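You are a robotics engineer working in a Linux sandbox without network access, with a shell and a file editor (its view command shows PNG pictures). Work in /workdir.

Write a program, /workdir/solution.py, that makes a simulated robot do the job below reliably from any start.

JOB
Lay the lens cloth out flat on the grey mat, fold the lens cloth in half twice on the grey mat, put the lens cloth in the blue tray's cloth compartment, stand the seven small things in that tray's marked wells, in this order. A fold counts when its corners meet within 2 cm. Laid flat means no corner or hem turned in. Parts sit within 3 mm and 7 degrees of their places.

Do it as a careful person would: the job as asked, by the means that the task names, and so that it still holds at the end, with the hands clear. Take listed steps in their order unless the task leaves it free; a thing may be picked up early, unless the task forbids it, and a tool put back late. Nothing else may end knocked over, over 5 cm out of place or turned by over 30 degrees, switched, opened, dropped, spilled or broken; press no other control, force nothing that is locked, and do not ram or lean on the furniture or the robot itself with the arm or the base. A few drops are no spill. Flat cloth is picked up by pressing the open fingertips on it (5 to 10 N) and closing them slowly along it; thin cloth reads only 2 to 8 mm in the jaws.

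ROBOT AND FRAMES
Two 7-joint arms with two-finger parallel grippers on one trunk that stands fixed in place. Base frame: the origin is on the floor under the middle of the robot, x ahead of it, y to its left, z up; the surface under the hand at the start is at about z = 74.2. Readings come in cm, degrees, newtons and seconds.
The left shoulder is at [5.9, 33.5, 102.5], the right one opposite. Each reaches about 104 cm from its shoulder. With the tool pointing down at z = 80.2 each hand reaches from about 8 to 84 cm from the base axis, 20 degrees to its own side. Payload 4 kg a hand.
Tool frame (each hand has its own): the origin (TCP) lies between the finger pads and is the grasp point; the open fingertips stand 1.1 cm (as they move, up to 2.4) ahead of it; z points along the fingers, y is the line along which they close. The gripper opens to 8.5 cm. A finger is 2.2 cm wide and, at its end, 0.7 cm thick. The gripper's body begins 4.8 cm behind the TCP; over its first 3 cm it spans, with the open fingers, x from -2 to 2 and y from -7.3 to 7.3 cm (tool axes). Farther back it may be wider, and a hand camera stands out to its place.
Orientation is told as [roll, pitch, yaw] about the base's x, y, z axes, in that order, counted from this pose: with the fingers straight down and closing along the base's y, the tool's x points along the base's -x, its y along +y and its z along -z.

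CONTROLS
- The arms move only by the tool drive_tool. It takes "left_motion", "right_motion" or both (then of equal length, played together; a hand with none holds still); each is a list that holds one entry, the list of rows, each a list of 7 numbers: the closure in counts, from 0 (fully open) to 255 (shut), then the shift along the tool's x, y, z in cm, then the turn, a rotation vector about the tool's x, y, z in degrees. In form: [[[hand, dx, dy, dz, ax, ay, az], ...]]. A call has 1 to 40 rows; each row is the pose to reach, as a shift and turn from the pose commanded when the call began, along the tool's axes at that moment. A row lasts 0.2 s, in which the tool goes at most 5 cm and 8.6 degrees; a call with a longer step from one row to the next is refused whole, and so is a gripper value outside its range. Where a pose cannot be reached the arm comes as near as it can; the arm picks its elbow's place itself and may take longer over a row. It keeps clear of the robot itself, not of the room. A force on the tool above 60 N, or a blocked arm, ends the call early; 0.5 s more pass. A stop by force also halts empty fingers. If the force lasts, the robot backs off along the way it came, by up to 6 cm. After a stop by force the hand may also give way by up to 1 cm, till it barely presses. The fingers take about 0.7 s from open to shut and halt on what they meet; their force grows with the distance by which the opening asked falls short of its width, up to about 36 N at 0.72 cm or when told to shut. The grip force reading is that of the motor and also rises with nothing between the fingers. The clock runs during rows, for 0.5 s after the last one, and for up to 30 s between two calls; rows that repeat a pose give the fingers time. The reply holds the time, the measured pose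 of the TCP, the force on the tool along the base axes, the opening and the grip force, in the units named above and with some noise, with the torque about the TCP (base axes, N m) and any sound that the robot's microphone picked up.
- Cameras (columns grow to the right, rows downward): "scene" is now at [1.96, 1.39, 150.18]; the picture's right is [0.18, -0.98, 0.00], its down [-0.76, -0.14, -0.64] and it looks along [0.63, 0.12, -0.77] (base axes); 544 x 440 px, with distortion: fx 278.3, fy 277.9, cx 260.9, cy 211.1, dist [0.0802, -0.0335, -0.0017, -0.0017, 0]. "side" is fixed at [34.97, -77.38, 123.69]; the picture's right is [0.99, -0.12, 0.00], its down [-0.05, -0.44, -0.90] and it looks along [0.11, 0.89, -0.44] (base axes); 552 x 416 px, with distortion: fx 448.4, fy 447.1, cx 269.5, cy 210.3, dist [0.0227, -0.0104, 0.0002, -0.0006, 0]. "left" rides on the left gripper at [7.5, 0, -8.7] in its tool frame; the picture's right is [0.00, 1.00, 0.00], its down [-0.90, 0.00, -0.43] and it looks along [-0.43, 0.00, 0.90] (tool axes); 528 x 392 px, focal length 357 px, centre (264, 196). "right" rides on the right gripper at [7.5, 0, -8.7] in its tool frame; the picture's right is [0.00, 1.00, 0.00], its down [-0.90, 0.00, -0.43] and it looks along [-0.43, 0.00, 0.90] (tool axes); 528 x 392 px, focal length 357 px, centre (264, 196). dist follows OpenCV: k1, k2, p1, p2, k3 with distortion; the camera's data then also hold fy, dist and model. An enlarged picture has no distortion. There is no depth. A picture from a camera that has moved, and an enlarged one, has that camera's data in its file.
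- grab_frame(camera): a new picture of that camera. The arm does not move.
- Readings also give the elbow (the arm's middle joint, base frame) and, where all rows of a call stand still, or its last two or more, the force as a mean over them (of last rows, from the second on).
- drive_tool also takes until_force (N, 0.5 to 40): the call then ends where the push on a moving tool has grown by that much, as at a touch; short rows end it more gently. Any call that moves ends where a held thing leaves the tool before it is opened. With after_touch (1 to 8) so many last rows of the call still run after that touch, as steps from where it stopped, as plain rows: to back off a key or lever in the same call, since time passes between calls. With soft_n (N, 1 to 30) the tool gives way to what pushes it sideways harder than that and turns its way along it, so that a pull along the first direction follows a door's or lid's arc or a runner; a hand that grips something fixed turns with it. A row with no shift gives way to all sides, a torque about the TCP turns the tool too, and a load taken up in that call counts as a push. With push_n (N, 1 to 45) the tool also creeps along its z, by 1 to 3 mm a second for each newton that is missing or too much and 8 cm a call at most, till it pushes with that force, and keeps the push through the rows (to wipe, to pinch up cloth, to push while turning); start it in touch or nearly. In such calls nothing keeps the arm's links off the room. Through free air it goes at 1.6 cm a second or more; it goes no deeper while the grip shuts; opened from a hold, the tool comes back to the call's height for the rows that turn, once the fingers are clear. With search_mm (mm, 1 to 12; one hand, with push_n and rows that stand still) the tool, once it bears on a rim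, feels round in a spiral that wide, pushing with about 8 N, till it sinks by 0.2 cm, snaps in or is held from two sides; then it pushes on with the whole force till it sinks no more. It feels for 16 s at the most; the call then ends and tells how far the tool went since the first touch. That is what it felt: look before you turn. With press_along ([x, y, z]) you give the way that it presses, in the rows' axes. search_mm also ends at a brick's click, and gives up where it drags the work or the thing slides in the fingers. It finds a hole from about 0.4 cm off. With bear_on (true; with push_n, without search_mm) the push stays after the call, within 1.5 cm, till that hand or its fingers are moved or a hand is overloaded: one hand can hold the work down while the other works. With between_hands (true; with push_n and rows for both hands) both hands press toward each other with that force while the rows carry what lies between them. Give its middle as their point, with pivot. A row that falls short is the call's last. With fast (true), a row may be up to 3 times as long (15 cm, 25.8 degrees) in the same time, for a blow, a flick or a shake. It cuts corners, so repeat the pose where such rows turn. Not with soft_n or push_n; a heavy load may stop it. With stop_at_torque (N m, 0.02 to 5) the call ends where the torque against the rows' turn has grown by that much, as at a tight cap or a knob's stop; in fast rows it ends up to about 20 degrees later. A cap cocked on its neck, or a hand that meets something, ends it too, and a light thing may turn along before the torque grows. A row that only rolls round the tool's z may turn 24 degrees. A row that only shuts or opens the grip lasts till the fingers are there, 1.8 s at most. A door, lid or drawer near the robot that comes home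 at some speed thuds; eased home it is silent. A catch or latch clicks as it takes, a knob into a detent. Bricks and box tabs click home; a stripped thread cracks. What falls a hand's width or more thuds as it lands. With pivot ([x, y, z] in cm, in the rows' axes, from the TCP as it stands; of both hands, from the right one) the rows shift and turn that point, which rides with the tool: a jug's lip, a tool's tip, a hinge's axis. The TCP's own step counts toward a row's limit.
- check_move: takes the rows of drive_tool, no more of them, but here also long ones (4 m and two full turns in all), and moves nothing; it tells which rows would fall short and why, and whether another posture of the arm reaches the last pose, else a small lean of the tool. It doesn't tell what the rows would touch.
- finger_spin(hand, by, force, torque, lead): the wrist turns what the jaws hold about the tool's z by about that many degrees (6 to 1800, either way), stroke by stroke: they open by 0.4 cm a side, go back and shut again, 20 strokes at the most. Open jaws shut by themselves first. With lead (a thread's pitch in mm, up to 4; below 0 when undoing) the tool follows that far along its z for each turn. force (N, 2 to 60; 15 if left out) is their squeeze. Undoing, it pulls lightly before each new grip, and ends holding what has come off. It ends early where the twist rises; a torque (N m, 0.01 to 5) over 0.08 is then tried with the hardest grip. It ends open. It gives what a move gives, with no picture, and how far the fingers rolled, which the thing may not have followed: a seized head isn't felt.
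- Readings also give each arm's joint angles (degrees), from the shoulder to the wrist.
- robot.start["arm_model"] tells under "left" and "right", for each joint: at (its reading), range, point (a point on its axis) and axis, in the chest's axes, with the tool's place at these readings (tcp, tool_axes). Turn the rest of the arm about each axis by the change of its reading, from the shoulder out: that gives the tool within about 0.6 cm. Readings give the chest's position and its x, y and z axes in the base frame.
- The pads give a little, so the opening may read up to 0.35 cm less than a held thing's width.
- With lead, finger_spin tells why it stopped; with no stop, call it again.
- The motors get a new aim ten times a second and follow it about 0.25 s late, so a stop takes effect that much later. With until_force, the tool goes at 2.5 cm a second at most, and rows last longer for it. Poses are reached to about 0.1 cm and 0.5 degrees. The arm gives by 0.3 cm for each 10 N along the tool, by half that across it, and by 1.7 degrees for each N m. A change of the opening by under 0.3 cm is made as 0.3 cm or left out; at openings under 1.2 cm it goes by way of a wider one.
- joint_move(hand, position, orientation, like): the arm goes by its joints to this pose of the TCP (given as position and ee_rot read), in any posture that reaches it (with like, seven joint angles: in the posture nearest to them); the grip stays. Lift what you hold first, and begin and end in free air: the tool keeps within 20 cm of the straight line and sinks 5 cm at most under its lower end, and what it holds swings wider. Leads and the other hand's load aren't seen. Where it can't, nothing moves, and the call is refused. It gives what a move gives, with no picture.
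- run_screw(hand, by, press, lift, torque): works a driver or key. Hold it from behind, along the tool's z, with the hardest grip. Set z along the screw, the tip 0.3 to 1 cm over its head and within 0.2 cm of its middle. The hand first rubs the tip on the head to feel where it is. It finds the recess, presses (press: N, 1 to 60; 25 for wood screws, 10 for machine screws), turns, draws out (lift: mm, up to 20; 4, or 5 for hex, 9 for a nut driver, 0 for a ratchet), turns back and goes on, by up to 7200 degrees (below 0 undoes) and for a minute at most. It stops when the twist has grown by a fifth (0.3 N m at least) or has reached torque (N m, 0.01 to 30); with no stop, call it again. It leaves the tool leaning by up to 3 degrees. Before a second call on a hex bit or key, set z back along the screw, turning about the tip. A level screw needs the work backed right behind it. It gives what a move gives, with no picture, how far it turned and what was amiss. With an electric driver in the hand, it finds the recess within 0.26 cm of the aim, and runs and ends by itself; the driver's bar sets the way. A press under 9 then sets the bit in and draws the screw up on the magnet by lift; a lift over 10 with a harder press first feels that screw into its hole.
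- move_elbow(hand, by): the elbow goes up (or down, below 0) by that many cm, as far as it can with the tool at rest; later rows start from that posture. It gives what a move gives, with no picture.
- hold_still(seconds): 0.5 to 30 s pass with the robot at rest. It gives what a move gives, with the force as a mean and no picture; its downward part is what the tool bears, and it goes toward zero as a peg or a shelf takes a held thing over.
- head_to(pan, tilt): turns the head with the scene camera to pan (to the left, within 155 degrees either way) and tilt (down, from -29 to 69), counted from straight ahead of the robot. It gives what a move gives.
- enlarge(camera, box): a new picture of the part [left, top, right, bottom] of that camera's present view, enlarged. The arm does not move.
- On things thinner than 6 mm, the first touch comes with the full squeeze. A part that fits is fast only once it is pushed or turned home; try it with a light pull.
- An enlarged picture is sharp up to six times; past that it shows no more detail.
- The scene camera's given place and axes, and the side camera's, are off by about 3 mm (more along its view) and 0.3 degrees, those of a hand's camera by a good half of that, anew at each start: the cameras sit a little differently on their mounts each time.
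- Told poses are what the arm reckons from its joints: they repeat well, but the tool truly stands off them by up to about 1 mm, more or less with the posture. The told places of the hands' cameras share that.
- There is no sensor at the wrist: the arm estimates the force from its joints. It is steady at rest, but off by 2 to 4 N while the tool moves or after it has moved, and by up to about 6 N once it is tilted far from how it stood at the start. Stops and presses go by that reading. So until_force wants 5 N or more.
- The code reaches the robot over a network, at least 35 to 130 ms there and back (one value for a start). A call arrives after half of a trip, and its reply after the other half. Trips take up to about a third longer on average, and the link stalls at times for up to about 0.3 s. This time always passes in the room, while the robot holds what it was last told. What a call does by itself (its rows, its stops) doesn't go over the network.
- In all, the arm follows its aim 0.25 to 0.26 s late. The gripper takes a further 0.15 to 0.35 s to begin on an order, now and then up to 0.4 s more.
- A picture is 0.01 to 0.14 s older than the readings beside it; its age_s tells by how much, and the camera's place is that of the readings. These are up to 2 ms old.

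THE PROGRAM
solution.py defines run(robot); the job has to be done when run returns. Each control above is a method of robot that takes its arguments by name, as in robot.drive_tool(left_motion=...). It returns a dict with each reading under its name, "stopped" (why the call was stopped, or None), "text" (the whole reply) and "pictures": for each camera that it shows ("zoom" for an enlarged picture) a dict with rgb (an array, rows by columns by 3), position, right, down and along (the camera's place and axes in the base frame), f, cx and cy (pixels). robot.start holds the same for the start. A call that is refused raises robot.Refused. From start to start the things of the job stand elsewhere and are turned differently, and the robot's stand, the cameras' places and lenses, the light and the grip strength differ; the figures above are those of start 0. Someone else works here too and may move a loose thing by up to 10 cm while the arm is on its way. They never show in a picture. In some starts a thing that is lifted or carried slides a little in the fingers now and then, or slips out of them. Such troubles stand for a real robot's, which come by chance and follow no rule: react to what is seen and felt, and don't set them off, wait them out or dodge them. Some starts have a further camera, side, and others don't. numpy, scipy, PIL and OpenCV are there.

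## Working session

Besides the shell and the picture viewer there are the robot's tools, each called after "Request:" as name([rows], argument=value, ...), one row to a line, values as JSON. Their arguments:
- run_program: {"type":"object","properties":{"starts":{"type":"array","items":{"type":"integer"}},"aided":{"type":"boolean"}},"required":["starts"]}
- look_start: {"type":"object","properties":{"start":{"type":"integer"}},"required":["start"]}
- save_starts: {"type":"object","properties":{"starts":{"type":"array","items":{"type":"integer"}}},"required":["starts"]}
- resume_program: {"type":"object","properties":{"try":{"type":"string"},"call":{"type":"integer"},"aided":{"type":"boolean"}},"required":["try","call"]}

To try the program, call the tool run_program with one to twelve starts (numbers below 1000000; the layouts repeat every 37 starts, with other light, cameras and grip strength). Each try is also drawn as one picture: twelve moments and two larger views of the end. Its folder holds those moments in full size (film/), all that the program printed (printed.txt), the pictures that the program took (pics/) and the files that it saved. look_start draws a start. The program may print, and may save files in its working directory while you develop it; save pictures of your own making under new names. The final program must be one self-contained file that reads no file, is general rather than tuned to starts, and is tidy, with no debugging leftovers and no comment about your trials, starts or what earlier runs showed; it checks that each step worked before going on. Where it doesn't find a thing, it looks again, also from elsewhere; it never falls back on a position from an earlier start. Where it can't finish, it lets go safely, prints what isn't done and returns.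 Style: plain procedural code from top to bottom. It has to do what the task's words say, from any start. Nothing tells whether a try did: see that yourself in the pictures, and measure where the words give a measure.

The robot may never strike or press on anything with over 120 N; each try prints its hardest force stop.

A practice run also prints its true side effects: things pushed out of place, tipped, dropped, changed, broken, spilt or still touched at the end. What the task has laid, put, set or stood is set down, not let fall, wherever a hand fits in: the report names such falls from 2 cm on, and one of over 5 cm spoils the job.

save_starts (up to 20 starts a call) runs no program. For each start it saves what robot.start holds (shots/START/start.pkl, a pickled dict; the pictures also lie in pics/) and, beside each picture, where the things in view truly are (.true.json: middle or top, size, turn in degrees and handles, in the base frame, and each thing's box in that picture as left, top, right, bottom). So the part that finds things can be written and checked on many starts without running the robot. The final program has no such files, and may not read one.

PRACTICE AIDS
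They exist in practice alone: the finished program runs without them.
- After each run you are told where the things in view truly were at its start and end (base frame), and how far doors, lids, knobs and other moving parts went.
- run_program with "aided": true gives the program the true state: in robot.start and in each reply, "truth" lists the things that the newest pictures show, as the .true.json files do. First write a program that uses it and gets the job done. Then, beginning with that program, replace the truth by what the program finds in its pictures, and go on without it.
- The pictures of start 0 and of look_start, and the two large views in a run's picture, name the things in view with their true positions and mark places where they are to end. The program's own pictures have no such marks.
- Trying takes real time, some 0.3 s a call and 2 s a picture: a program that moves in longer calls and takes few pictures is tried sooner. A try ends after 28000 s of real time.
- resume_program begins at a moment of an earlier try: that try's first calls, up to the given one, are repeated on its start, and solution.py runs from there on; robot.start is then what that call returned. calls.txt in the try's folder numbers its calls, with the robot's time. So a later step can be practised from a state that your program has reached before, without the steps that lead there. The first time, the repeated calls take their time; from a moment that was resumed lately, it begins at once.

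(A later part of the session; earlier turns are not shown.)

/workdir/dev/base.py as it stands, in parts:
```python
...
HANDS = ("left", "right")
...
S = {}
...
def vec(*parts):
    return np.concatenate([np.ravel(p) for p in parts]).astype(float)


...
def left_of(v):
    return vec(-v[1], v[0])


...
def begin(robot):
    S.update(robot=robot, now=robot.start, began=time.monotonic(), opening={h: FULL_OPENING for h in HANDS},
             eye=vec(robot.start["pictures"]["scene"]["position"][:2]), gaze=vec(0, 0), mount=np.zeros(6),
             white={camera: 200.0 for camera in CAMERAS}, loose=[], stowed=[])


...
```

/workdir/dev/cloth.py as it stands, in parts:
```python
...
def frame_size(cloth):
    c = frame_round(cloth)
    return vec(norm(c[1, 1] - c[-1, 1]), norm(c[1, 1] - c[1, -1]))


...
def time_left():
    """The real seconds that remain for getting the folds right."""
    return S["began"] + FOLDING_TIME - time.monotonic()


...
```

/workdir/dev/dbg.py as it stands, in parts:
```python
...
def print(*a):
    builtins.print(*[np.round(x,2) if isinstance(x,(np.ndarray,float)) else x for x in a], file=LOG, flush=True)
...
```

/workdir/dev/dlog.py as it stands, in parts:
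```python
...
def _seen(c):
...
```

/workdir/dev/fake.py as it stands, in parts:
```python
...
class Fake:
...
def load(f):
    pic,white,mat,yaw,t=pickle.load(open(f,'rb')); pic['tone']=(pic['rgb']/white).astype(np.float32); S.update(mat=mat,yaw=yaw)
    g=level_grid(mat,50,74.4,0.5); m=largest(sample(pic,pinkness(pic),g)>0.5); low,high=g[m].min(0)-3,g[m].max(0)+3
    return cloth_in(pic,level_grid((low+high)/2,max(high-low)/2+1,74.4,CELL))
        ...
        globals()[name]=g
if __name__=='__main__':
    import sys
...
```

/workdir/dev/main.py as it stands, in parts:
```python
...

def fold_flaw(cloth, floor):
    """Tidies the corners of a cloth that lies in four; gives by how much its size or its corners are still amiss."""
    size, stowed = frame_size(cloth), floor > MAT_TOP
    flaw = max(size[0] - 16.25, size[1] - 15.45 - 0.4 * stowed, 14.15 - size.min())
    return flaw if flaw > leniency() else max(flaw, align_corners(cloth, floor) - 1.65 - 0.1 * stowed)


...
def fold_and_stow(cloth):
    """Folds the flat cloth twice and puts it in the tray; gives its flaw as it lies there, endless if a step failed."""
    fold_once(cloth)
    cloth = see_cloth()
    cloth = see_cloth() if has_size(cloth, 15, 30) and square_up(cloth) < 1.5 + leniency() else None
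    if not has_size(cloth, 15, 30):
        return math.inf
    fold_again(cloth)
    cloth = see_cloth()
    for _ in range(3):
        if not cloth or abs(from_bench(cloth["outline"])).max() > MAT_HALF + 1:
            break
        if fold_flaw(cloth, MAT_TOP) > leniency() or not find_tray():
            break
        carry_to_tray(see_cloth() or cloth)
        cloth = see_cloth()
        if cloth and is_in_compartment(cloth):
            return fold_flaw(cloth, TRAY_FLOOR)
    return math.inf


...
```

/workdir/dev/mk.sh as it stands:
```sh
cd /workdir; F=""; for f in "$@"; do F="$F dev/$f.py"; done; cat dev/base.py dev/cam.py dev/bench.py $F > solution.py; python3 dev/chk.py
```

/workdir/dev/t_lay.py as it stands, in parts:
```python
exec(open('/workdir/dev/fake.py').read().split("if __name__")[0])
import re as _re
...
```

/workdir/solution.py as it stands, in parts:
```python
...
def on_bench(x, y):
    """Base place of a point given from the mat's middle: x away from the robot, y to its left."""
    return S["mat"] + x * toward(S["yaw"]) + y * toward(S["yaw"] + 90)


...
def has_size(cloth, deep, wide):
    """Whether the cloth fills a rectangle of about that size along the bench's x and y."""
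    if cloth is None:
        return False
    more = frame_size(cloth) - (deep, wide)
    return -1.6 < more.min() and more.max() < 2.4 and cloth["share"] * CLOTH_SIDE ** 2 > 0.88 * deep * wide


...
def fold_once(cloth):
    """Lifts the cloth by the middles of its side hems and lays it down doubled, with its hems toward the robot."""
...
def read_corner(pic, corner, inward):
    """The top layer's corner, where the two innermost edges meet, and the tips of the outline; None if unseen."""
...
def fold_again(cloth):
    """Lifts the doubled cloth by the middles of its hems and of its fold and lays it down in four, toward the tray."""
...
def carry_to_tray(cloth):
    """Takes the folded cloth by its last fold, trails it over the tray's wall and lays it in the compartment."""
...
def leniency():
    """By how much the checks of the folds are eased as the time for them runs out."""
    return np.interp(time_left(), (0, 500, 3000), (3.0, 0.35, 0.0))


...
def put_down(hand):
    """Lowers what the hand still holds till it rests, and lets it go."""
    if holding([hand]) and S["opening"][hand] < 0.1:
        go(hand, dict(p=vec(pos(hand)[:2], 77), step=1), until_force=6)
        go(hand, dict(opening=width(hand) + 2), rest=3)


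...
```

Request:
run_program(starts=[486])

```text
start 486: the program ran to its end; ended at 24 s after 12 calls; force stops 0; side effects: none; picture: runs/089_start486/film.png
truly, at the start (base frame, cm): lens cloth middle [73.7, -49.4, 76.0], its own corners [[77.0, -41.4, 74.1], [75.5, -50.0, 74.1], [71.5, -62.9, 74.3], [68.9, -49.2, 75.4]], 20% lying open; grey mat top [46.7, -61.5, 74.2], turned -135.0 degrees; blue tray's cloth compartment top [19.3, -79.4, 74.4], turned -135.0 degrees; air blower middle [78.3, -24.0, 79.2], turned -152.0 degrees; lens fluid bottle middle [72.7, -18.2, 78.6], turned 168.0 degrees; swab tube middle [64.2, -23.4, 78.5], turned -42.0 degrees; pen torch middle [51.4, -31.6, 78.1], turned -141.0 degrees; lens brush middle [65.1, -40.7, 78.4], turned -129.0 degrees; cover glass box middle [62.6, -30.4, 76.5], turned -137.0 degrees; cover glass box middle [75.1, -12.6, 76.5], turned -46.0 degrees; lens care tray middle [23.0, -83.1, 75.7], turned -135.0 degrees
truly, at the end (base frame, cm): lens cloth middle [73.7, -49.4, 76.0], its own corners [[77.0, -41.4, 74.1], [75.5, -50.0, 74.1], [71.5, -62.9, 74.3], [68.9, -49.2, 75.4]], 20% lying open; grey mat top [46.7, -61.5, 74.2], turned -135.0 degrees; blue tray's cloth compartment top [19.3, -79.4, 74.4], turned -135.0 degrees; air blower middle [78.3, -24.0, 79.2], turned -152.0 degrees; lens fluid bottle middle [72.7, -18.2, 78.6], turned 168.0 degrees; swab tube middle [64.2, -23.4, 78.5], turned -42.0 degrees; pen torch middle [51.4, -31.6, 78.1], turned -141.0 degrees; lens brush middle [65.1, -40.7, 78.4], turned -129.0 degrees; cover glass box middle [62.6, -30.4, 76.5], turned -137.0 degrees; cover glass box middle [75.1, -12.6, 76.5], turned -46.0 degrees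; lens care tray middle [23.0, -83.1, 75.7], turned -135.0 degrees
Not done: anything, as only one hand reaches the mat
```

```bash
cd /workdir/dev; sed -i 's/time.monotonic()/time.time()/' base.py cloth.py dlog.py; sh mk.sh see things cloth fold main; cp ../solution.py ../clean_090.py; sh mk.sh see things cloth fold main dlog; grep -n "time\.time" ../solution.py; cat > /tmp/t.py <<'EOF'
exec(open('/workdir/dev/fake.py').read().split("if __name__")[0])
import os; os.chdir('/tmp')
exec(open('/workdir/dev/dlog.py').read())
begin(Fake()); S['hands']=list(HANDS); S['now']=dict(S['now'])
print(time_left(),leniency(),S['now']['t'])
fl=sorted(glob.glob('/workdir/runs/088_start475/c*.pkl')); c=[load(f) for f in fl]
print([(round(x['share'],2)) for x in c]); S['tray']=vec(on_bench(-1.5,-32),S['yaw'])
q=c[-2]; print(frame_size(q)); carry_to_tray(q); print('carry ok')
flat=[x for x in c if x['share']>0.945][-1]; fold_once(flat); print('fold ok')
half=[x for x in c if has_size(x,15,30)][-1]
ms=iter([vec(0,0),vec(0.8,0.82),vec(0.85,0.9),vec(0.9,0.9),vec(1,1)])
def see_hems(h,hem,inward): return hem+vec(-3.6,3.6)[:,None]*left_of(inward), next(ms)
fold_again(half); print('fold2 ok'); print(_seen(half))
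P=[pickle.load(open(f,'rb')) for f in sorted(glob.glob('/workdir/runs/088_start475/P*.pkl'))]
for p in P:
    if p['tag'].startswith('corner'):
        pic=p['pic']; pic['tone']=(pic['rgb']/p['white']).astype(np.float32); r=read_corner(pic,*p['extra'][:2]); print(r[0].round(1),[(t-r[0]).round(1) for t in r[1]])
put_down('left')
EOF
python3 /tmp/t.py; grep corner ../runs/088_start475/log.txt | cut -c1-110
```

```text
lines 1760
lines 1806
214:    S.update(robot=robot, now=robot.start, began=time.time(), opening={h: FULL_OPENING for h in HANDS},
1264:    return S["began"] + FOLDING_TIME - time.time()
1772:                    out.write("t=%.0f rt=%.0f %s %s\n" % (S["now"]["t"], time.time() - S["began"], name, line))
9999.999881982803 0.0 0.0
[0.19, 0.28, 0.43, 0.63, 0.68, 0.81, 0.93, 0.93, 0.95, 0.85, 0.97, 0.49, 0.49, 0.25, 0.24, 0.24, 0.3, 0.3, 0.28, 0.33, 0.38, 0.44, 0.74]
[21.75552998 29.86154722]
carry ok
fold ok
fold2 ok
1 share 0.49 size [15.  29.6] at [3.  1.4]
[37.6 10.4] [array([0.1, 0.5])]
[ 37.4 -18.7] [array([-0.3, -0.1])]
[38.5  1.7] [array([-0.4,  0.5])]
[ 28.7 -32.3] [array([0.2, 1.3])]
[ 29.5 -30.8] [array([-0.6,  0.1])]
#174 t=395 rt=1244   corner l top [-4.  15.9] tips [[0.1, 0.5]] [ -4.4 -13.1] [[0.0,0.0,0.0],[0.3,-0.1,0.7],[0
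#178 t=400 rt=1251   corner r top [ -4.2 -13.2] tips [[-0.3, -0.1]] [ -4.4 -13.1] [[0.0,0.0,0.0],[0.3,-0.1,0.7
#224 t=479 rt=1468   corner r top [-3.2  7.1] tips [[-0.4, 0.5]] [-3.3  7.3] [[0.0,0.0,0.5],[1.1,-0.5,0.0],[-0
#251 t=529 rt=1634   corner r top [-12.8 -26.8] tips [[0.2, 1.3]] [-12.8 -25.7] [[0.0,0.0,0.9],[0.9,0.1,0.2],[
#259 t=550 rt=1673   corner r top [-12.1 -25.4] tips [[-0.6, 0.1]] [-12.9 -25.4] [[0.0,0.0,0.6],[1.0,-0.1,0.2]
```

Request:
run_program(starts=[1000,1003,1006,1009,1012,1015,1018,1021,1024,1027,1030,1033])

```text
start 1000: the program ran to its end; ended at 3887 s after 1821 calls; force stops 0; side effects: none; picture: runs/090_start1000/film.png
truly, at the start (base frame, cm): lens cloth middle [61.7, 30.7, 75.9], its own corners [[56.8, 39.4, 74.1], [63.6, 32.3, 74.1], [69.9, 18.5, 74.1], [58.0, 32.7, 77.2]], 22% lying open; grey mat top [51.5, -0.5, 74.2], turned -90.0 degrees; blue tray's cloth compartment top [44.8, -32.5, 74.4], turned -90.0 degrees; air blower middle [44.8, 44.6, 79.2], turned 153.0 degrees; lens fluid bottle middle [55.9, 47.2, 78.6], turned -7.0 degrees; swab tube middle [37.8, 26.2, 78.5], turned 90.0 degrees; pen torch middle [33.8, 24.5, 78.1], turned -73.0 degrees; lens brush middle [44.9, 22.9, 78.4], turned -77.0 degrees; cover glass box middle [34.0, 55.2, 76.5], turned -167.0 degrees; cover glass box middle [47.7, 28.1, 76.5], turned 91.0 degrees
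truly, at the end (base frame, cm): lens cloth middle [43.9, -34.2, 75.4], its own corners [[36.7, -29.4, 74.8], [36.8, -29.6, 75.2], [35.6, -29.8, 74.5], [36.1, -29.5, 75.7]], 23% lying open; grey mat top [51.5, -0.5, 74.2], turned -90.0 degrees; blue tray's cloth compartment top [44.8, -32.5, 74.4], turned -90.0 degrees; air blower middle [62.2, -26.0, 80.0], turned 66.0 degrees; lens fluid bottle middle [62.2, -33.0, 79.4], turned -143.0 degrees; swab tube middle [62.2, -39.4, 79.3], turned -72.0 degrees; pen torch middle [57.0, -36.4, 78.9], turned 106.0 degrees; lens brush middle [56.9, -40.4, 79.2], turned 179.0 degrees; cover glass box middle [57.1, -25.7, 77.3], turned 90.0 degrees; cover glass box middle [57.1, -31.5, 77.3], turned 90.0 degrees; lens care tray middle [50.0, -32.5, 75.7], turned -90.0 degrees
The folds did not come out true; opening the cloth again.
The folds did not come out true; opening the cloth again.
The folds did not come out true; opening the cloth again.
The folds did not come out true; opening the cloth again.
The folds did not come out true; opening the cloth again.
Done.

start 1003: the program ran to its end; ended at 1166 s after 513 calls; force stops 0; side effects: none; picture: runs/090_start1003/film.png
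truly, at the start (base frame, cm): lens cloth middle [58.7, 30.2, 76.1], its own corners [[59.6, 39.4, 74.1], [61.4, 31.6, 74.4], [57.6, 16.1, 74.1], [54.1, 29.5, 74.1]], 19% lying open; grey mat top [46.5, -5.5, 74.2], turned -90.0 degrees; blue tray's cloth compartment top [39.8, -37.5, 74.4], turned -90.0 degrees; air blower middle [42.2, 33.8, 79.2], turned -4.0 degrees; lens fluid bottle middle [33.9, 42.0, 78.6], turned -33.0 degrees; swab tube middle [44.9, 18.6, 78.5], turned -117.0 degrees; pen torch middle [28.0, 18.2, 78.1], turned -78.0 degrees; lens brush middle [32.3, 17.8, 78.4], turned -106.0 degrees; cover glass box middle [33.9, 35.5, 76.5], turned -69.0 degrees; cover glass box middle [34.9, 25.2, 76.5], turned 63.0 degrees; lens care tray middle [45.0, -37.5, 75.7], turned -90.0 degrees
truly, at the end (base frame, cm): lens cloth middle [38.9, -37.0, 75.1], its own corners [[31.7, -30.6, 74.5], [31.7, -30.4, 74.6], [31.7, -30.0, 74.6], [31.9, -30.6, 75.2]], 25% lying open; grey mat top [46.5, -5.5, 74.2], turned -90.0 degrees; blue tray's cloth compartment top [39.2, -37.5, 74.4], turned -91.0 degrees; air blower middle [56.8, -31.3, 80.0], turned -50.0 degrees; lens fluid bottle middle [56.7, -38.2, 79.4], turned -170.0 degrees; swab tube middle [56.6, -44.6, 79.3], turned 90.0 degrees; pen torch middle [51.3, -41.8, 78.9], turned 132.0 degrees; lens brush middle [51.2, -45.6, 79.2], turned 150.0 degrees; cover glass box middle [51.5, -36.8, 77.3], turned 89.0 degrees; cover glass box middle [51.6, -30.9, 77.3], turned -91.0 degrees; lens care tray middle [44.4, -37.6, 75.7], turned -91.0 degrees
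Done.

start 1006: the program ran to its end; ended at 3399 s after 1585 calls; force stops 0; side effects: none; picture: runs/090_start1006/film.png
truly, at the start (base frame, cm): lens cloth middle [65.7, 24.0, 76.2], its own corners [[64.5, 32.8, 74.1], [69.0, 26.8, 74.1], [72.4, 12.1, 74.1], [63.7, 27.8, 78.8]], 21% lying open; grey mat top [56.5, -10.5, 74.2], turned -90.0 degrees; blue tray's cloth compartment top [49.8, -42.5, 74.4], turned -90.0 degrees; air blower middle [53.8, 32.8, 79.2], turned -156.0 degrees; lens fluid bottle middle [54.1, 41.6, 78.6], turned -14.0 degrees; swab tube middle [48.7, 17.9, 78.5], turned 109.0 degrees; pen torch middle [40.8, 12.5, 78.1], turned -115.0 degrees; lens brush middle [45.1, 11.8, 78.4], turned -71.0 degrees; cover glass box middle [54.5, 18.3, 76.5], turned 27.0 degrees; cover glass box middle [40.6, 21.4, 76.5], turned 101.0 degrees; lens care tray middle [55.0, -42.5, 75.7], turned -90.0 degrees
truly, at the end (base frame, cm): lens cloth middle [58.2, -11.8, 74.6], its own corners [[45.0, -25.2, 75.2], [73.0, -26.1, 74.4], [71.7, 3.6, 74.3], [46.4, 0.5, 76.0]], 89% lying open; grey mat top [56.5, -10.5, 74.2], turned -90.0 degrees; blue tray's cloth compartment top [49.8, -42.5, 74.4], turned -90.0 degrees; air blower middle [53.8, 32.8, 79.2], turned -156.0 degrees; lens fluid bottle middle [54.1, 41.6, 78.6], turned -14.0 degrees; swab tube middle [48.7, 17.9, 78.5], turned 109.0 degrees; pen torch middle [40.8, 12.5, 78.1], turned -115.0 degrees; lens brush middle [45.1, 11.8, 78.4], turned -71.0 degrees; cover glass box middle [54.5, 18.3, 76.5], turned 27.0 degrees; cover glass box middle [40.6, 21.4, 76.5], turned 101.0 degrees; lens care tray middle [55.0, -42.5, 75.7], turned -90.0 degrees
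The folds did not come out true; opening the cloth again.
The folds did not come out true; opening the cloth again.
The folds did not come out true; opening the cloth again.
The folds did not come out true; opening the cloth again.
The folds did not come out true; opening the cloth again.
Not done: laying the lens cloth flat, folding it and all that follows

start 1009: the program ran to its end; ended at 2078 s after 902 calls; force stops 0; side effects: none; picture: runs/090_start1009/film.png
truly, at the start (base frame, cm): lens cloth middle [68.9, 27.2, 76.0], its own corners [[66.9, 34.8, 74.1], [71.5, 27.8, 74.1], [76.1, 16.6, 74.1], [65.8, 24.8, 76.1]], 18% lying open; grey mat top [56.5, -5.5, 74.2], turned -90.0 degrees; blue tray's cloth compartment top [49.8, -37.5, 74.4], turned -90.0 degrees; air blower middle [39.9, 34.9, 79.2], turned 151.0 degrees; lens fluid bottle middle [47.6, 40.2, 78.6], turned 99.0 degrees; swab tube middle [53.3, 39.2, 78.5], turned -136.0 degrees; pen torch middle [40.6, 19.0, 78.1], turned -119.0 degrees; lens brush middle [54.9, 20.6, 78.4], turned -54.0 degrees; cover glass box middle [40.2, 24.5, 76.5], turned 96.0 degrees; cover glass box middle [48.4, 31.2, 76.5], turned 109.0 degrees
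truly, at the end (base frame, cm): lens cloth middle [49.9, -38.4, 75.2], its own corners [[44.0, -30.6, 74.9], [44.1, -32.4, 74.5], [43.5, -30.7, 75.8], [43.6, -30.8, 75.7]], 23% lying open; grey mat top [56.5, -5.5, 74.2], turned -90.0 degrees; blue tray's cloth compartment top [49.8, -37.5, 74.4], turned -90.0 degrees; air blower middle [67.2, -31.0, 80.0], turned 107.0 degrees; lens fluid bottle middle [67.3, -37.9, 79.4], turned -35.0 degrees; swab tube middle [67.3, -44.3, 79.3], turned 74.0 degrees; pen torch middle [62.1, -41.5, 78.9], turned 91.0 degrees; lens brush middle [62.1, -45.4, 79.2], turned -159.0 degrees; cover glass box middle [62.1, -36.6, 77.3], turned -90.0 degrees; cover glass box middle [62.1, -30.7, 77.3], turned 90.0 degrees; lens care tray middle [55.0, -37.5, 75.7], turned -90.0 degrees
The folds did not come out true; opening the cloth again.
Done.

start 1012: the program ran to its end; ended at 4032 s after 1739 calls; force stops 0; side effects: none; picture: runs/090_start1012/film.png
truly, at the start (base frame, cm): lens cloth middle [54.5, 2.5, 75.7], its own corners [[54.9, 10.6, 74.1], [57.7, 1.9, 75.3], [55.9, -11.0, 74.3], [59.7, -3.8, 74.1]], 21% lying open; grey mat top [51.5, -25.5, 74.2], turned -90.0 degrees; blue tray's cloth compartment top [44.8, -57.5, 74.4], turned -90.0 degrees; air blower middle [49.5, 12.9, 79.2], turned 113.0 degrees; lens fluid bottle middle [34.7, 18.4, 78.6], turned 114.0 degrees; swab tube middle [41.1, 7.6, 78.5], turned 12.0 degrees; pen torch middle [41.5, 3.3, 78.1], turned -108.0 degrees; lens brush middle [49.7, -2.0, 78.4], turned -58.0 degrees; cover glass box middle [33.9, -2.2, 76.5], turned -66.0 degrees; cover glass box middle [41.9, 22.0, 76.5], turned 45.0 degrees; lens care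 tray middle [50.0, -57.5, 75.7], turned -90.0 degrees
truly, at the end (base frame, cm): lens cloth middle [44.4, -56.6, 75.0], its own corners [[37.6, -49.6, 75.6], [38.0, -49.8, 75.7], [38.7, -49.3, 74.5], [37.8, -49.4, 74.5]], 24% lying open; grey mat top [51.5, -25.5, 74.2], turned -90.0 degrees; blue tray's cloth compartment top [44.8, -57.5, 74.4], turned -90.0 degrees; air blower middle [62.2, -51.0, 80.0], turned 67.0 degrees; lens fluid bottle middle [62.3, -58.0, 79.4], turned -21.0 degrees; swab tube middle [62.3, -64.4, 79.3], turned -63.0 degrees; pen torch middle [57.0, -61.5, 78.9], turned 102.0 degrees; lens brush middle [57.0, -65.5, 79.2], turned -162.0 degrees; cover glass box middle [57.0, -56.6, 77.3], turned 90.0 degrees; cover glass box middle [57.0, -50.7, 77.3], turned 90.0 degrees; lens care tray middle [50.0, -57.5, 75.7], turned -90.0 degrees
The folds did not come out true; opening the cloth again.
The folds did not come out true; opening the cloth again.
The folds did not come out true; opening the cloth again.
The folds did not come out true; opening the cloth again.
The folds did not come out true; opening the cloth again.
Not done: making sure that the folded cloth's corners meet within 2 cm

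start 1015: the program ran to its end; ended at 2581 s after 1128 calls; force stops 0; side effects: none; picture: runs/090_start1015/film.png
truly, at the start (base frame, cm): lens cloth middle [51.0, 35.7, 76.0], its own corners [[49.6, 45.0, 74.1], [53.1, 37.7, 74.1], [55.9, 21.9, 74.3], [46.9, 39.2, 76.9]], 20% lying open; grey mat top [41.5, 4.5, 74.2], turned -90.0 degrees; blue tray's cloth compartment top [34.8, -27.5, 74.4], turned -90.0 degrees; air blower middle [48.4, 51.1, 79.2], turned 44.0 degrees; lens fluid bottle middle [29.2, 53.0, 78.6], turned 93.0 degrees; swab tube middle [24.3, 27.1, 78.5], turned -132.0 degrees; pen torch middle [26.0, 33.2, 78.1], turned -105.0 degrees; lens brush middle [35.5, 29.7, 78.4], turned -60.0 degrees; cover glass box middle [30.4, 38.9, 76.5], turned 121.0 degrees; cover glass box middle [39.3, 31.5, 76.5], turned -83.0 degrees; bench bin middle [80.0, 61.0, 78.2], turned -93.0 degrees
truly, at the end (base frame, cm): lens cloth middle [35.2, -28.6, 75.2], its own corners [[28.6, -22.0, 74.7], [28.5, -22.2, 74.6], [28.3, -21.6, 74.5], [28.8, -22.5, 74.5]], 23% lying open; grey mat top [41.5, 4.5, 74.2], turned -90.0 degrees; blue tray's cloth compartment top [34.8, -27.5, 74.4], turned -90.0 degrees; air blower middle [52.1, -21.0, 80.0], turned -91.0 degrees; lens fluid bottle middle [52.2, -28.0, 79.4], turned -42.0 degrees; swab tube middle [52.2, -34.3, 79.3], turned 138.0 degrees; pen torch middle [47.0, -31.5, 78.9], turned 105.0 degrees; lens brush middle [46.9, -35.4, 79.2], turned -165.0 degrees; cover glass box middle [47.1, -20.6, 77.3], turned 90.0 degrees; cover glass box middle [47.1, -26.5, 77.3], turned -90.0 degrees; lens care tray middle [40.0, -27.5, 75.7], turned -90.0 degrees
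The folds did not come out true; opening the cloth again.
The folds did not come out true; opening the cloth again.
Done.

start 1018: the program ran to its end; ended at 1782 s after 763 calls; force stops 0; side effects: none; picture: runs/090_start1018/film.png
truly, at the start (base frame, cm): lens cloth middle [51.2, 36.5, 75.6], its own corners [[50.8, 44.6, 74.5], [52.4, 35.6, 74.1], [54.7, 23.0, 74.3], [46.1, 35.7, 74.8]], 22% lying open; grey mat top [41.5, 4.5, 74.2], turned -90.0 degrees; blue tray's cloth compartment top [34.8, -27.5, 74.4], turned -90.0 degrees; air blower middle [38.4, 49.7, 79.2], turned 24.0 degrees; lens fluid bottle middle [39.1, 29.7, 78.6], turned -88.0 degrees; swab tube middle [27.2, 46.3, 78.5], turned 102.0 degrees; pen torch middle [25.3, 29.7, 78.1], turned -115.0 degrees; lens brush middle [30.8, 28.8, 78.4], turned -80.0 degrees; cover glass box middle [28.6, 35.2, 76.5], turned -137.0 degrees; cover glass box middle [35.6, 42.8, 76.5], turned 78.0 degrees
truly, at the end (base frame, cm): lens cloth middle [34.5, -27.8, 75.1], its own corners [[29.3, -22.2, 74.5], [28.1, -20.7, 74.5], [26.3, -20.4, 75.0], [27.7, -21.3, 74.7]], 26% lying open; grey mat top [41.5, 4.5, 74.2], turned -90.0 degrees; blue tray's cloth compartment top [34.8, -27.5, 74.4], turned -90.0 degrees; air blower middle [52.2, -20.9, 80.0], turned -3.0 degrees; lens fluid bottle middle [52.2, -27.8, 79.4], turned 139.0 degrees; swab tube middle [52.3, -34.3, 79.3], turned -48.0 degrees; pen torch middle [47.0, -31.4, 78.9], turned 93.0 degrees; lens brush middle [28.0, 31.8, 74.7], turned 52.0 degrees; cover glass box middle [47.0, -20.7, 77.3], turned 90.0 degrees; cover glass box middle [47.0, -26.5, 77.3], turned -90.0 degrees; lens care tray middle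 [40.0, -27.5, 75.7], turned -90.0 degrees
Not done: standing the lens brush in its well

start 1021: the program ran to its end; ended at 1300 s after 593 calls; force stops 0; side effects: none; picture: runs/090_start1021/film.png
truly, at the start (base frame, cm): lens cloth middle [52.3, 25.0, 75.7], its own corners [[50.0, 33.1, 74.1], [54.0, 23.9, 74.1], [60.8, 14.2, 74.1], [47.4, 21.5, 74.1]], 22% lying open; grey mat top [41.5, -10.5, 74.2], turned -90.0 degrees; blue tray's cloth compartment top [34.8, -42.5, 74.4], turned -90.0 degrees; air blower middle [39.9, 25.4, 79.2], turned 159.0 degrees; lens fluid bottle middle [33.0, 18.7, 78.6], turned -142.0 degrees; swab tube middle [23.8, 12.0, 78.5], turned 29.0 degrees; pen torch middle [38.5, 17.8, 78.1], turned -82.0 degrees; lens brush middle [31.7, 11.8, 78.4], turned -71.0 degrees; cover glass box middle [40.0, 13.0, 76.5], turned 172.0 degrees; cover glass box middle [30.7, 32.3, 76.5], turned -91.0 degrees; lens care tray middle [40.0, -42.5, 75.7], turned -90.0 degrees
truly, at the end (base frame, cm): lens cloth middle [33.9, -45.6, 75.0], its own corners [[26.2, -39.7, 74.5], [26.2, -39.9, 74.5], [25.6, -39.9, 74.6], [26.7, -39.8, 74.8]], 24% lying open; grey mat top [41.5, -10.5, 74.2], turned -90.0 degrees; blue tray's cloth compartment top [34.0, -45.5, 74.4], turned -85.0 degrees; air blower middle [50.7, -37.5, 80.0], turned 90.0 degrees; lens fluid bottle middle [51.4, -44.4, 79.4], turned 58.0 degrees; swab tube middle [51.8, -50.7, 79.3], turned -129.0 degrees; pen torch middle [46.4, -48.4, 78.9], turned 133.0 degrees; lens brush middle [46.9, -52.3, 79.2], turned -171.0 degrees; cover glass box middle [46.0, -43.5, 77.3], turned 96.0 degrees; cover glass box middle [45.5, -37.6, 77.3],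 turned 95.0 degrees; lens care tray middle [39.1, -45.0, 75.7], turned -85.0 degrees
Done.

start 1024: the program ran to its end; ended at 1172 s after 527 calls; force stops 0; side effects: none; picture: runs/090_start1024/film.png
truly, at the start (base frame, cm): lens cloth middle [60.7, 15.3, 76.0], its own corners [[62.5, 23.4, 74.1], [63.7, 14.7, 74.2], [60.8, 2.0, 74.5], [56.1, 14.7, 75.5]], 20% lying open; grey mat top [56.5, -10.5, 74.2], turned -90.0 degrees; blue tray's cloth compartment top [49.8, -42.5, 74.4], turned -90.0 degrees; air blower middle [48.5, 41.2, 79.2], turned 126.0 degrees; lens fluid bottle middle [38.8, 27.5, 78.6], turned -116.0 degrees; swab tube middle [49.9, 26.5, 78.5], turned 141.0 degrees; pen torch middle [40.5, 12.7, 78.1], turned -64.0 degrees; lens brush middle [50.7, 12.3, 78.4], turned -74.0 degrees; cover glass box middle [51.6, 18.4, 76.5], turned -65.0 degrees; cover glass box middle [48.7, 33.5, 76.5], turned -76.0 degrees
truly, at the end (base frame, cm): lens cloth middle [50.0, -42.5, 75.1], its own corners [[43.0, -35.6, 74.5], [43.7, -35.2, 74.9], [43.2, -35.4, 75.2], [43.1, -36.8, 74.5]], 21% lying open; grey mat top [56.5, -10.5, 74.2], turned -90.0 degrees; blue tray's cloth compartment top [49.8, -42.5, 74.4], turned -90.0 degrees; air blower middle [67.2, -35.9, 80.0], turned 80.0 degrees; lens fluid bottle middle [67.2, -42.8, 79.4], turned 107.0 degrees; swab tube middle [67.3, -49.3, 79.3], turned -8.0 degrees; pen torch middle [61.9, -46.5, 78.9], turned 146.0 degrees; lens brush middle [61.9, -50.4, 79.2], turned -180.0 degrees; cover glass box middle [62.0, -35.7, 77.3], turned 90.0 degrees; cover glass box middle [62.1, -41.6, 77.3], turned 90.0 degrees; lens care tray middle [55.0, -42.5, 75.7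], turned -90.0 degrees
Done.

start 1027: the program ran to its end; ended at 3600 s after 1620 calls; force stops 0; side effects: none; picture: runs/090_start1027/film.png
truly, at the start (base frame, cm): lens cloth middle [58.3, 39.1, 75.7], its own corners [[55.3, 45.5, 74.1], [60.1, 39.4, 74.1], [64.7, 27.4, 74.1], [55.2, 37.5, 75.8]], 20% lying open; grey mat top [46.5, 4.5, 74.2], turned -90.0 degrees; blue tray's cloth compartment top [39.8, -27.5, 74.4], turned -90.0 degrees; air blower middle [37.2, 45.8, 79.2], turned 10.0 degrees; lens fluid bottle middle [39.1, 38.1, 78.6], turned 106.0 degrees; swab tube middle [40.8, 55.6, 78.5], turned 175.0 degrees; pen torch middle [28.8, 30.1, 78.1], turned -99.0 degrees; lens brush middle [41.1, 31.4, 78.4], turned -61.0 degrees; cover glass box middle [30.0, 53.2, 76.5], turned -69.0 degrees; cover glass box middle [30.0, 35.5, 76.5], turned -134.0 degrees
truly, at the end (base frame, cm): lens cloth middle [52.7, 4.2, 74.4], its own corners [[64.8, 18.4, 74.3], [65.5, -9.2, 74.3], [38.3, -10.8, 74.3], [39.1, 17.4, 75.3]], 91% lying open; grey mat top [46.5, 4.5, 74.2], turned -90.0 degrees; blue tray's cloth compartment top [39.8, -27.5, 74.4], turned -90.0 degrees; air blower middle [37.2, 45.8, 79.2], turned 10.0 degrees; lens fluid bottle middle [39.1, 38.1, 78.6], turned 106.0 degrees; swab tube middle [40.8, 55.6, 78.5], turned 175.0 degrees; pen torch middle [28.8, 30.1, 78.1], turned -99.0 degrees; lens brush middle [41.1, 31.4, 78.4], turned -61.0 degrees; cover glass box middle [30.0, 53.2, 76.5], turned -69.0 degrees; cover glass box middle [30.0, 35.5, 76.5], turned -134.0 degrees; lens care tray middle [45.0, -27.5, 75.7], turned -90.0 degrees
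The folds did not come out true; opening the cloth again.
The folds did not come out true; opening the cloth again.
The folds did not come out true; opening the cloth again.
Not done: laying the lens cloth flat, folding it and all that follows

start 1030: the program ran to its end; ended at 1777 s after 791 calls; force stops 0; side effects: none; picture: runs/090_start1030/film.png
truly, at the start (base frame, cm): lens cloth middle [48.3, 29.6, 75.8], its own corners [[47.8, 40.2, 74.1], [50.2, 30.6, 74.0], [54.2, 17.3, 74.1], [47.0, 33.7, 78.3]], 21% lying open; grey mat top [41.5, -5.5, 74.2], turned -90.0 degrees; blue tray's cloth compartment top [34.8, -37.5, 74.4], turned -90.0 degrees; air blower middle [34.3, 36.3, 79.2], turned -93.0 degrees; lens fluid bottle middle [36.5, 18.1, 78.6], turned 144.0 degrees; swab tube middle [29.0, 34.7, 78.5], turned -178.0 degrees; pen torch middle [24.3, 21.3, 78.1], turned -97.0 degrees; lens brush middle [29.9, 19.4, 78.4], turned -106.0 degrees; cover glass box middle [26.1, 27.4, 76.5], turned -41.0 degrees; cover glass box middle [39.5, 30.2, 76.5], turned -79.0 degrees; bench bin middle [80.0, 51.0, 78.2], turned -93.0 degrees; lens care tray middle [40.0, -37.5, 75.7], turned -90.0 degrees
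truly, at the end (base frame, cm): lens cloth middle [35.1, -38.2, 75.1], its own corners [[28.0, -31.2, 74.5], [30.3, -32.0, 74.5], [27.3, -31.7, 75.5], [27.9, -31.4, 74.5]], 24% lying open; grey mat top [41.5, -5.5, 74.2], turned -90.0 degrees; blue tray's cloth compartment top [34.5, -37.5, 74.4], turned -91.0 degrees; air blower middle [52.0, -31.3, 80.0], turned -138.0 degrees; lens fluid bottle middle [52.0, -38.2, 79.4], turned 8.0 degrees; swab tube middle [51.8, -44.6, 79.3], turned 32.0 degrees; pen torch middle [46.7, -41.7, 78.9], turned 112.0 degrees; lens brush middle [46.5, -45.6, 79.2], turned 150.0 degrees; cover glass box middle [46.9, -30.8, 77.3], turned -91.0 degrees; cover glass box middle [46.8, -36.8, 77.3], turned 89.0 degrees; lens care tray middle [39.7, -37.6, 75.7], turned -91.0 degrees
The folds did not come out true; opening the cloth again.
Done.

start 1033: the program ran to its end; ended at 1243 s after 562 calls; force stops 0; side effects: none; picture: runs/090_start1033/film.png
truly, at the start (base frame, cm): lens cloth middle [58.1, 27.5, 75.7], its own corners [[52.4, 35.5, 74.1], [60.2, 30.0, 74.0], [65.6, 15.2, 74.3], [54.4, 29.3, 77.5]], 20% lying open; grey mat top [51.5, -0.5, 74.2], turned -90.0 degrees; blue tray's cloth compartment top [44.8, -32.5, 74.4], turned -90.0 degrees; air blower middle [43.7, 32.8, 79.2], turned 134.0 degrees; lens fluid bottle middle [36.1, 29.6, 78.6], turned 63.0 degrees; swab tube middle [48.1, 22.1, 78.5], turned -127.0 degrees; pen torch middle [37.5, 22.7, 78.1], turned -97.0 degrees; lens brush middle [42.1, 22.4, 78.4], turned -55.0 degrees; cover glass box middle [55.6, 52.7, 76.5], turned -173.0 degrees; cover glass box middle [40.4, 48.9, 76.5], turned 150.0 degrees; lens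 care tray middle [50.0, -32.5, 75.7], turned -90.0 degrees
truly, at the end (base frame, cm): lens cloth middle [44.8, -33.2, 75.3], its own corners [[37.7, -26.9, 74.5], [38.5, -26.8, 74.5], [37.6, -27.1, 75.0], [37.4, -27.3, 74.8]], 22% lying open; grey mat top [51.5, -0.5, 74.2], turned -90.0 degrees; blue tray's cloth compartment top [44.8, -32.5, 74.4], turned -90.0 degrees; air blower middle [62.2, -26.0, 80.0], turned 89.0 degrees; lens fluid bottle middle [62.2, -32.9, 79.4], turned -12.0 degrees; swab tube middle [62.2, -39.3, 79.3], turned 82.0 degrees; pen torch middle [56.9, -36.4, 78.9], turned 113.0 degrees; lens brush middle [57.0, -40.3, 79.2], turned -160.0 degrees; cover glass box middle [57.0, -31.5, 77.3], turned 90.0 degrees; cover glass box middle [56.9, -25.7, 77.3], turned 90.0 degrees; lens care tray middle [50.0, -32.5, 75.7], turned -90.0 degrees
Done.
```

```bash
cd /workdir; for s in 1000 1003 1006 1009 1012 1015 1018 1021 1024 1027 1030 1033; do echo == $s; grep -E "FLAT|NONE|GAP|FLAW|SPREAD" runs/090_start$s/log.txt | sed -e 's/lay_flat //;s/square_up //;s/fold_flaw //;s/align_corners //' | cut -c1-70 | tr '\n' '|' | sed 's/rt=[0-9]* //g'; echo; done; echo; grep -A400 "RESULT" runs/090_start1018/log.txt | cut -c1-200 | tail -75
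```

```text
== 1000
t=560 FLAT|t=613 GAP 0.06|t=669 MAT FLAW 0.95 size [16.71 16.4 ] len 0.00|t=907 FLAT|t=973 GAP 0.84|t=1034 MAT FLAW 0.15 size [15.  15.6] len 0.00|t=1285 FLAT|t=1349 GAP 0.22|t=1403 MAT FLAW 13.88 size [17.9  29.33] len 0.00|t=1580 FLAT|t=1619 GAP 0.65|t=1701 SPREAD 0.93|t=1701 MAT FLAW -0.22 size [15.38 15.23] len 0.00|t=1741 TRAY FLAW 0.15 size [15.54 16.  ] len 0.00|t=2150 FLAT|t=2204 GAP 0.91|t=2288 SPREAD 1.30|t=2288 MAT FLAW -0.35 size [15.6 14.8] len 0.11|t=2357 SPREAD 1.92|t=2357 TRAY FLAW 0.17 size [15.18 15.13] len 0.13|t=2896 FLAT|t=2964 GAP 0.27|t=3056 SPREAD 2.07|t=3056 MAT FLAW 0.42 size [16.6 14.2] len 3.00|t=3125 SPREAD 1.13|t=3125 TRAY FLAW -0.39 size [15.86 14.99] len 3.00|
== 1003
t=252 FLAT|t=306 GAP 0.38|t=399 SPREAD 0.77|t=399 MAT FLAW -0.55 size [15.19 14.7 ] len 0.00|t=470 SPREAD 0.94|t=470 TRAY FLAW -0.65 size [14.82 15.2 ] len 0.00|
== 1006
t=301 FLAT|t=370 GAP 0.84|t=427 MAT FLAW 0.84 size [16.32 16.29] len 0.00|t=682 FLAT|t=788 GAP 2.39|t=880 FLAT|t=974 GAP 2.40|t=1049 FLAT|t=1088 GAP 0.42|t=1176 SPREAD 1.45|t=1176 MAT FLAW -0.20 size [16.04 14.82] len 0.00|t=1222 SPREAD 2.96|t=1222 TRAY FLAW 1.21 size [15.3  15.16] len 0.00|t=1912 FLAT|t=1953 GAP 0.30|t=2036 SPREAD 0.48|t=2036 MAT FLAW -0.05 size [14.8 15.4] len 0.01|t=2080 TRAY FLAW 0.55 size [16.8 15.8] len 0.03|t=3396 NONE|
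== 1009
t=591 FLAT|t=677 GAP 0.19|t=811 SPREAD 2.14|t=811 MAT FLAW 0.49 size [15.19 15.17] len 0.00|t=1145 FLAT|t=1203 GAP 0.32|t=1315 SPREAD 0.28|t=1315 MAT FLAW -0.45 size [14.8 14.6] len 0.00|t=1389 SPREAD 0.71|t=1389 TRAY FLAW -0.63 size [15.54 14.78] len 0.00|
== 1012
t=283 FLAT|t=389 GAP 1.96|t=584 FLAT|t=654 GAP 0.67|t=718 MAT FLAW 0.42 size [15.82 15.87] len 0.00|t=1105 FLAT|t=1174 GAP 0.16|t=1275 SPREAD 1.33|t=1275 MAT FLAW -0.05 size [15.8 15.4] len 0.00|t=1319 TRAY FLAW 0.15 size [15.8 16. ] len 0.00|t=1746 FLAT|t=1833 GAP 0.52|t=1898 MAT FLAW 0.57 size [15.99 16.02] len 0.00|t=2472 FLAT|t=2517 GAP 0.32|t=2620 SPREAD 0.58|t=2620 MAT FLAW 0.16 size [15.11 15.61] len 0.20|t=2658 TRAY FLAW 0.75 size [15.4 16.6] len 0.22|t=3118 FLAT|t=3178 GAP 0.55|t=3280 SPREAD 0.97|t=3280 MAT FLAW -0.41 size [15.74 15.04] len 3.00|t=3356 SPREAD 0.98|t=3356 TRAY FLAW 1.12 size [15.07 16.97] len 3.00|
== 1015
t=595 FLAT|t=668 GAP 0.85|t=778 SPREAD 0.97|t=778 MAT FLAW -0.62 size [14.98 14.77] len 0.00|t=832 SPREAD 2.49|t=832 TRAY FLAW 0.74 size [15.56 15.06] len 0.00|t=1073 FLAT|t=1114 GAP 0.71|t=1174 MAT FLAW 0.15 size [15.2 14. ] len 0.00|t=1677 FLAT|t=1718 GAP 0.22|t=1788 SPREAD 0.06|t=1788 MAT FLAW -0.55 size [14.82 14.7 ] len 0.00|t=1840 SPREAD 0.31|t=1840 TRAY FLAW -0.65 size [14.8 15. ] len 0.00|
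== 1018
t=300 FLAT|t=357 GAP 0.19|t=454 SPREAD 0.96|t=454 MAT FLAW -0.25 size [16.  15.2] len 0.00|t=526 SPREAD 1.63|t=526 TRAY FLAW -0.12 size [15.6 14.8] len 0.00|
== 1021
t=289 FLAT|t=329 GAP 0.72|t=393 SPREAD 1.31|t=393 MAT FLAW -0.34 size [15.73 14.89] len 0.00|t=466 SPREAD 1.01|t=466 TRAY FLAW -0.03 size [15.32 15.82] len 0.00|
== 1024
t=299 FLAT|t=341 GAP 0.55|t=441 SPREAD 0.89|t=441 MAT FLAW -0.47 size [15.78 14.94] len 0.00|t=510 SPREAD 0.89|t=510 TRAY FLAW -0.03 size [14.66 15.82] len 0.00|
== 1027
t=394 FLAT|t=437 GAP 0.48|t=507 SPREAD 0.25|t=507 MAT FLAW -0.45 size [15.4 15. ] len 0.00|t=578 SPREAD 1.98|t=578 TRAY FLAW 0.23 size [16.  15.8] len 0.00|t=906 FLAT|t=988 GAP 0.58|t=1044 MAT FLAW 0.55 size [15.8 16. ] len 0.00|t=1505 FLAT|t=1573 GAP 1.16|t=1629 MAT FLAW 11.35 size [16.6 26.8] len 0.00|t=3597 NONE|
== 1030
t=289 FLAT|t=358 GAP 0.12|t=439 MAT FLAW 0.35 size [16.6 15.2] len 0.00|t=768 FLAT|t=852 GAP 0.12|t=961 SPREAD 0.93|t=961 MAT FLAW -0.45 size [15.6 15. ] len 0.00|t=1049 SPREAD 0.56|t=1049 TRAY FLAW -0.85 size [15.4 15. ] len 0.00|
== 1033
t=365 FLAT|t=434 GAP 0.12|t=520 SPREAD 0.49|t=520 MAT FLAW -0.52 size [15.31 14.67] len 0.00|t=572 SPREAD 1.00|t=572 TRAY FLAW -0.05 size [15.6 14.2] len 0.00|

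t=526 rt=1662 fold_and_stow RESULT -0.12
t=541 rt=1685 survey [('pen torch', [-15.8, 25.3], np.float32(0.33)), ('cover glass box', [-13.0, 30.5], np.float32(0.43)), ('cover glass box', [-6.0, 38.3], np.float32(0.33)), ('lens fluid bottle', [
t=558 rt=1708 look_closely left cover glass box (array([28.5, 35.2]), np.True_, np.float32(0.4))
t=567 rt=1717 take True left w 1.8
t=613 rt=1779 look_closely right cover glass box (array([44.5, -1.3]), np.True_, np.float32(0.33))
t=622 rt=1789 take True right w 1.8
t=636 rt=1810 put_in_well True cover glass box
t=641 rt=1822 survey [('pen torch', [-15.8, 25.3], np.float32(0.32)), ('cover glass box', [-6.0, 38.3], np.float32(0.32)), ('lens fluid bottle', [-2.3, 25.2], np.float32(0.35)), ('swab tube', [-14.0, 
t=659 rt=1846 look_closely left cover glass box (array([35.5, 42.8]), np.True_, np.float32(0.3))
t=668 rt=1856 take True left w 1.8
t=713 rt=1921 look_closely right cover glass box (array([44.5, -1.6]), np.True_, np.float32(0.34))
t=722 rt=1932 take True right w 1.8
t=736 rt=1954 put_in_well True cover glass box
t=741 rt=1966 survey [('pen torch', [-15.8, 25.3], np.float32(0.32)), ('lens fluid bottle', [-2.2, 25.2], np.float32(0.35)), ('swab tube', [-14.0, 41.8], np.float32(0.39)), ('air blower', [-3.1, 45.3]
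t=758 rt=1986 look_closely left air blower (array([38.3, 49.8]), np.True_, np.float32(0.58))
t=768 rt=1997 take True left w 3.48
t=788 rt=2040 survey [('pen torch', [-15.9, 25.2], np.float32(0.33)), ('lens fluid bottle', [-2.3, 25.2], np.float32(0.35)), ('swab tube', [-14.0, 41.8], np.float32(0.39)), ('air blower', [2.1, 5.0], 
t=818 rt=2083 look_closely right air blower (array([43.4,  9.4]), np.True_, np.float32(0.48))
t=828 rt=2096 take True right w 3.6
t=843 rt=2123 put_in_well True air blower
t=849 rt=2136 survey [('pen torch', [-15.9, 25.2], np.float32(0.33)), ('swab tube', [-14.0, 41.8], np.float32(0.4)), ('lens brush', [-13.6, 27.0], np.float32(0.42)), ('lens fluid bottle', [-2.3, 25.1]
t=866 rt=2157 look_closely left lens fluid bottle (array([39. , 29.6]), np.True_, np.float32(0.36))
t=874 rt=2165 take True left w 3.28
t=914 rt=2220 look_closely right lens fluid bottle (array([44.4, -1.6]), np.True_, np.float32(0.43))
t=926 rt=2232 take True right w 3.28
t=941 rt=2253 put_in_well True lens fluid bottle
t=943 rt=2262 survey [('pen torch', [-15.9, 25.2], np.float32(0.34)), ('swab tube', [-14.0, 41.8], np.float32(0.4)), ('lens brush', [-13.6, 27.0], np.float32(0.43))]
t=961 rt=2282 look_closely left swab tube (array([27.2, 46.3]), np.True_, np.float32(0.4))
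t=971 rt=2293 take True left w 2.36
t=1016 rt=2358 look_closely right swab tube (array([44.4, -1.5]), np.True_, np.float32(0.56))
t=1027 rt=2370 take True right w 2.36
t=1042 rt=2394 put_in_well True swab tube
t=1044 rt=2401 survey [('pen torch', [-15.9, 25.2], np.float32(0.33)), ('lens brush', [-13.6, 27.0], np.float32(0.43))]
t=1061 rt=2422 look_closely left lens brush (array([27.8, 31.7]), np.False_, np.float32(0.4))
t=1071 rt=2432 take False left w 3.92
t=1075 rt=2443 survey [('pen torch', [-15.9, 25.2], np.float32(0.34)), ('lens brush', [-13.6, 27.0], np.float32(0.42))]
t=1094 rt=2465 look_closely left lens brush (array([27.8, 31.7]), np.False_, np.float32(0.39))
t=1104 rt=2476 take False left w 4.0
t=1144 rt=2558 survey [('pen torch', [-15.9, 25.2], np.float32(0.33)), ('lens brush', [-13.6, 27.0], np.float32(0.43))]
t=1171 rt=2588 look_closely right lens brush (array([19.4, 25.7]), np.False_, np.float32(0.29))
t=1187 rt=2602 take False right w 3.0
t=1235 rt=2689 survey [('pen torch', [-15.9, 25.2], np.float32(0.34)), ('lens brush', [-13.6, 27.0], np.float32(0.44))]
t=1258 rt=2716 look_closely left lens brush (array([19.4, 26. ]), np.False_, np.float32(0.31))
t=1273 rt=2733 take False left w 3.0
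t=1319 rt=2825 survey [('pen torch', [-15.9, 25.2], np.float32(0.33)), ('lens brush', [-13.6, 27.0], np.float32(0.43))]
t=1344 rt=2852 look_closely right lens brush (array([ 45.5, -32.6]), np.False_, np.float32(0.23))
t=1359 rt=2867 take False right w 3.0
t=1405 rt=2955 survey [('pen torch', [-15.9, 25.2], np.float32(0.34)), ('lens brush', [-13.6, 27.0], np.float32(0.43))]
t=1426 rt=2980 look_closely right lens brush (array([ 45.5, -32.6]), np.False_, np.float32(0.23))
t=1442 rt=2995 take False right w 3.0
t=1489 rt=3088 survey [('pen torch', [1.8, -34.6], np.float32(0.33)), ('lens brush', [-13.6, 27.0], np.float32(0.43))]
t=1512 rt=3114 look_closely left lens brush (array([19.3, 45.5]), np.False_, np.float32(0.29))
t=1527 rt=3129 take False left w 3.0
t=1571 rt=3219 survey [('pen torch', [3.4, -34.6], np.float32(0.33)), ('lens brush', [-13.6, 27.0], np.float32(0.43))]
t=1593 rt=3245 look_closely left lens brush (array([19.3, 45.2]), np.False_, np.float32(0.29))
t=1607 rt=3260 take False left w 3.0
t=1644 rt=3335 survey [('pen torch', [-15.9, 25.2], np.float32(0.34)), ('lens brush', [-13.6, 27.0], np.float32(0.44))]
t=1665 rt=3356 look_closely left lens brush (array([19.4, 41.6]), np.False_, np.float32(0.29))
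t=1679 rt=3369 take False left w 3.0
t=1684 rt=3378 survey [('pen torch', [-15.8, 25.3], np.float32(0.33)), ('lens brush', [-13.6, 27.0], np.float32(0.44))]
t=1701 rt=3399 look_closely left pen torch (array([25.2, 29.7]), np.True_, np.float32(0.44))
t=1711 rt=3409 take True left w 1.92
t=1754 rt=3463 look_closely right pen torch (array([44.4, -1.6]), np.True_, np.float32(0.34))
t=1765 rt=3474 take True right w 1.92
t=1780 rt=3495 put_in_well True pen torch
```

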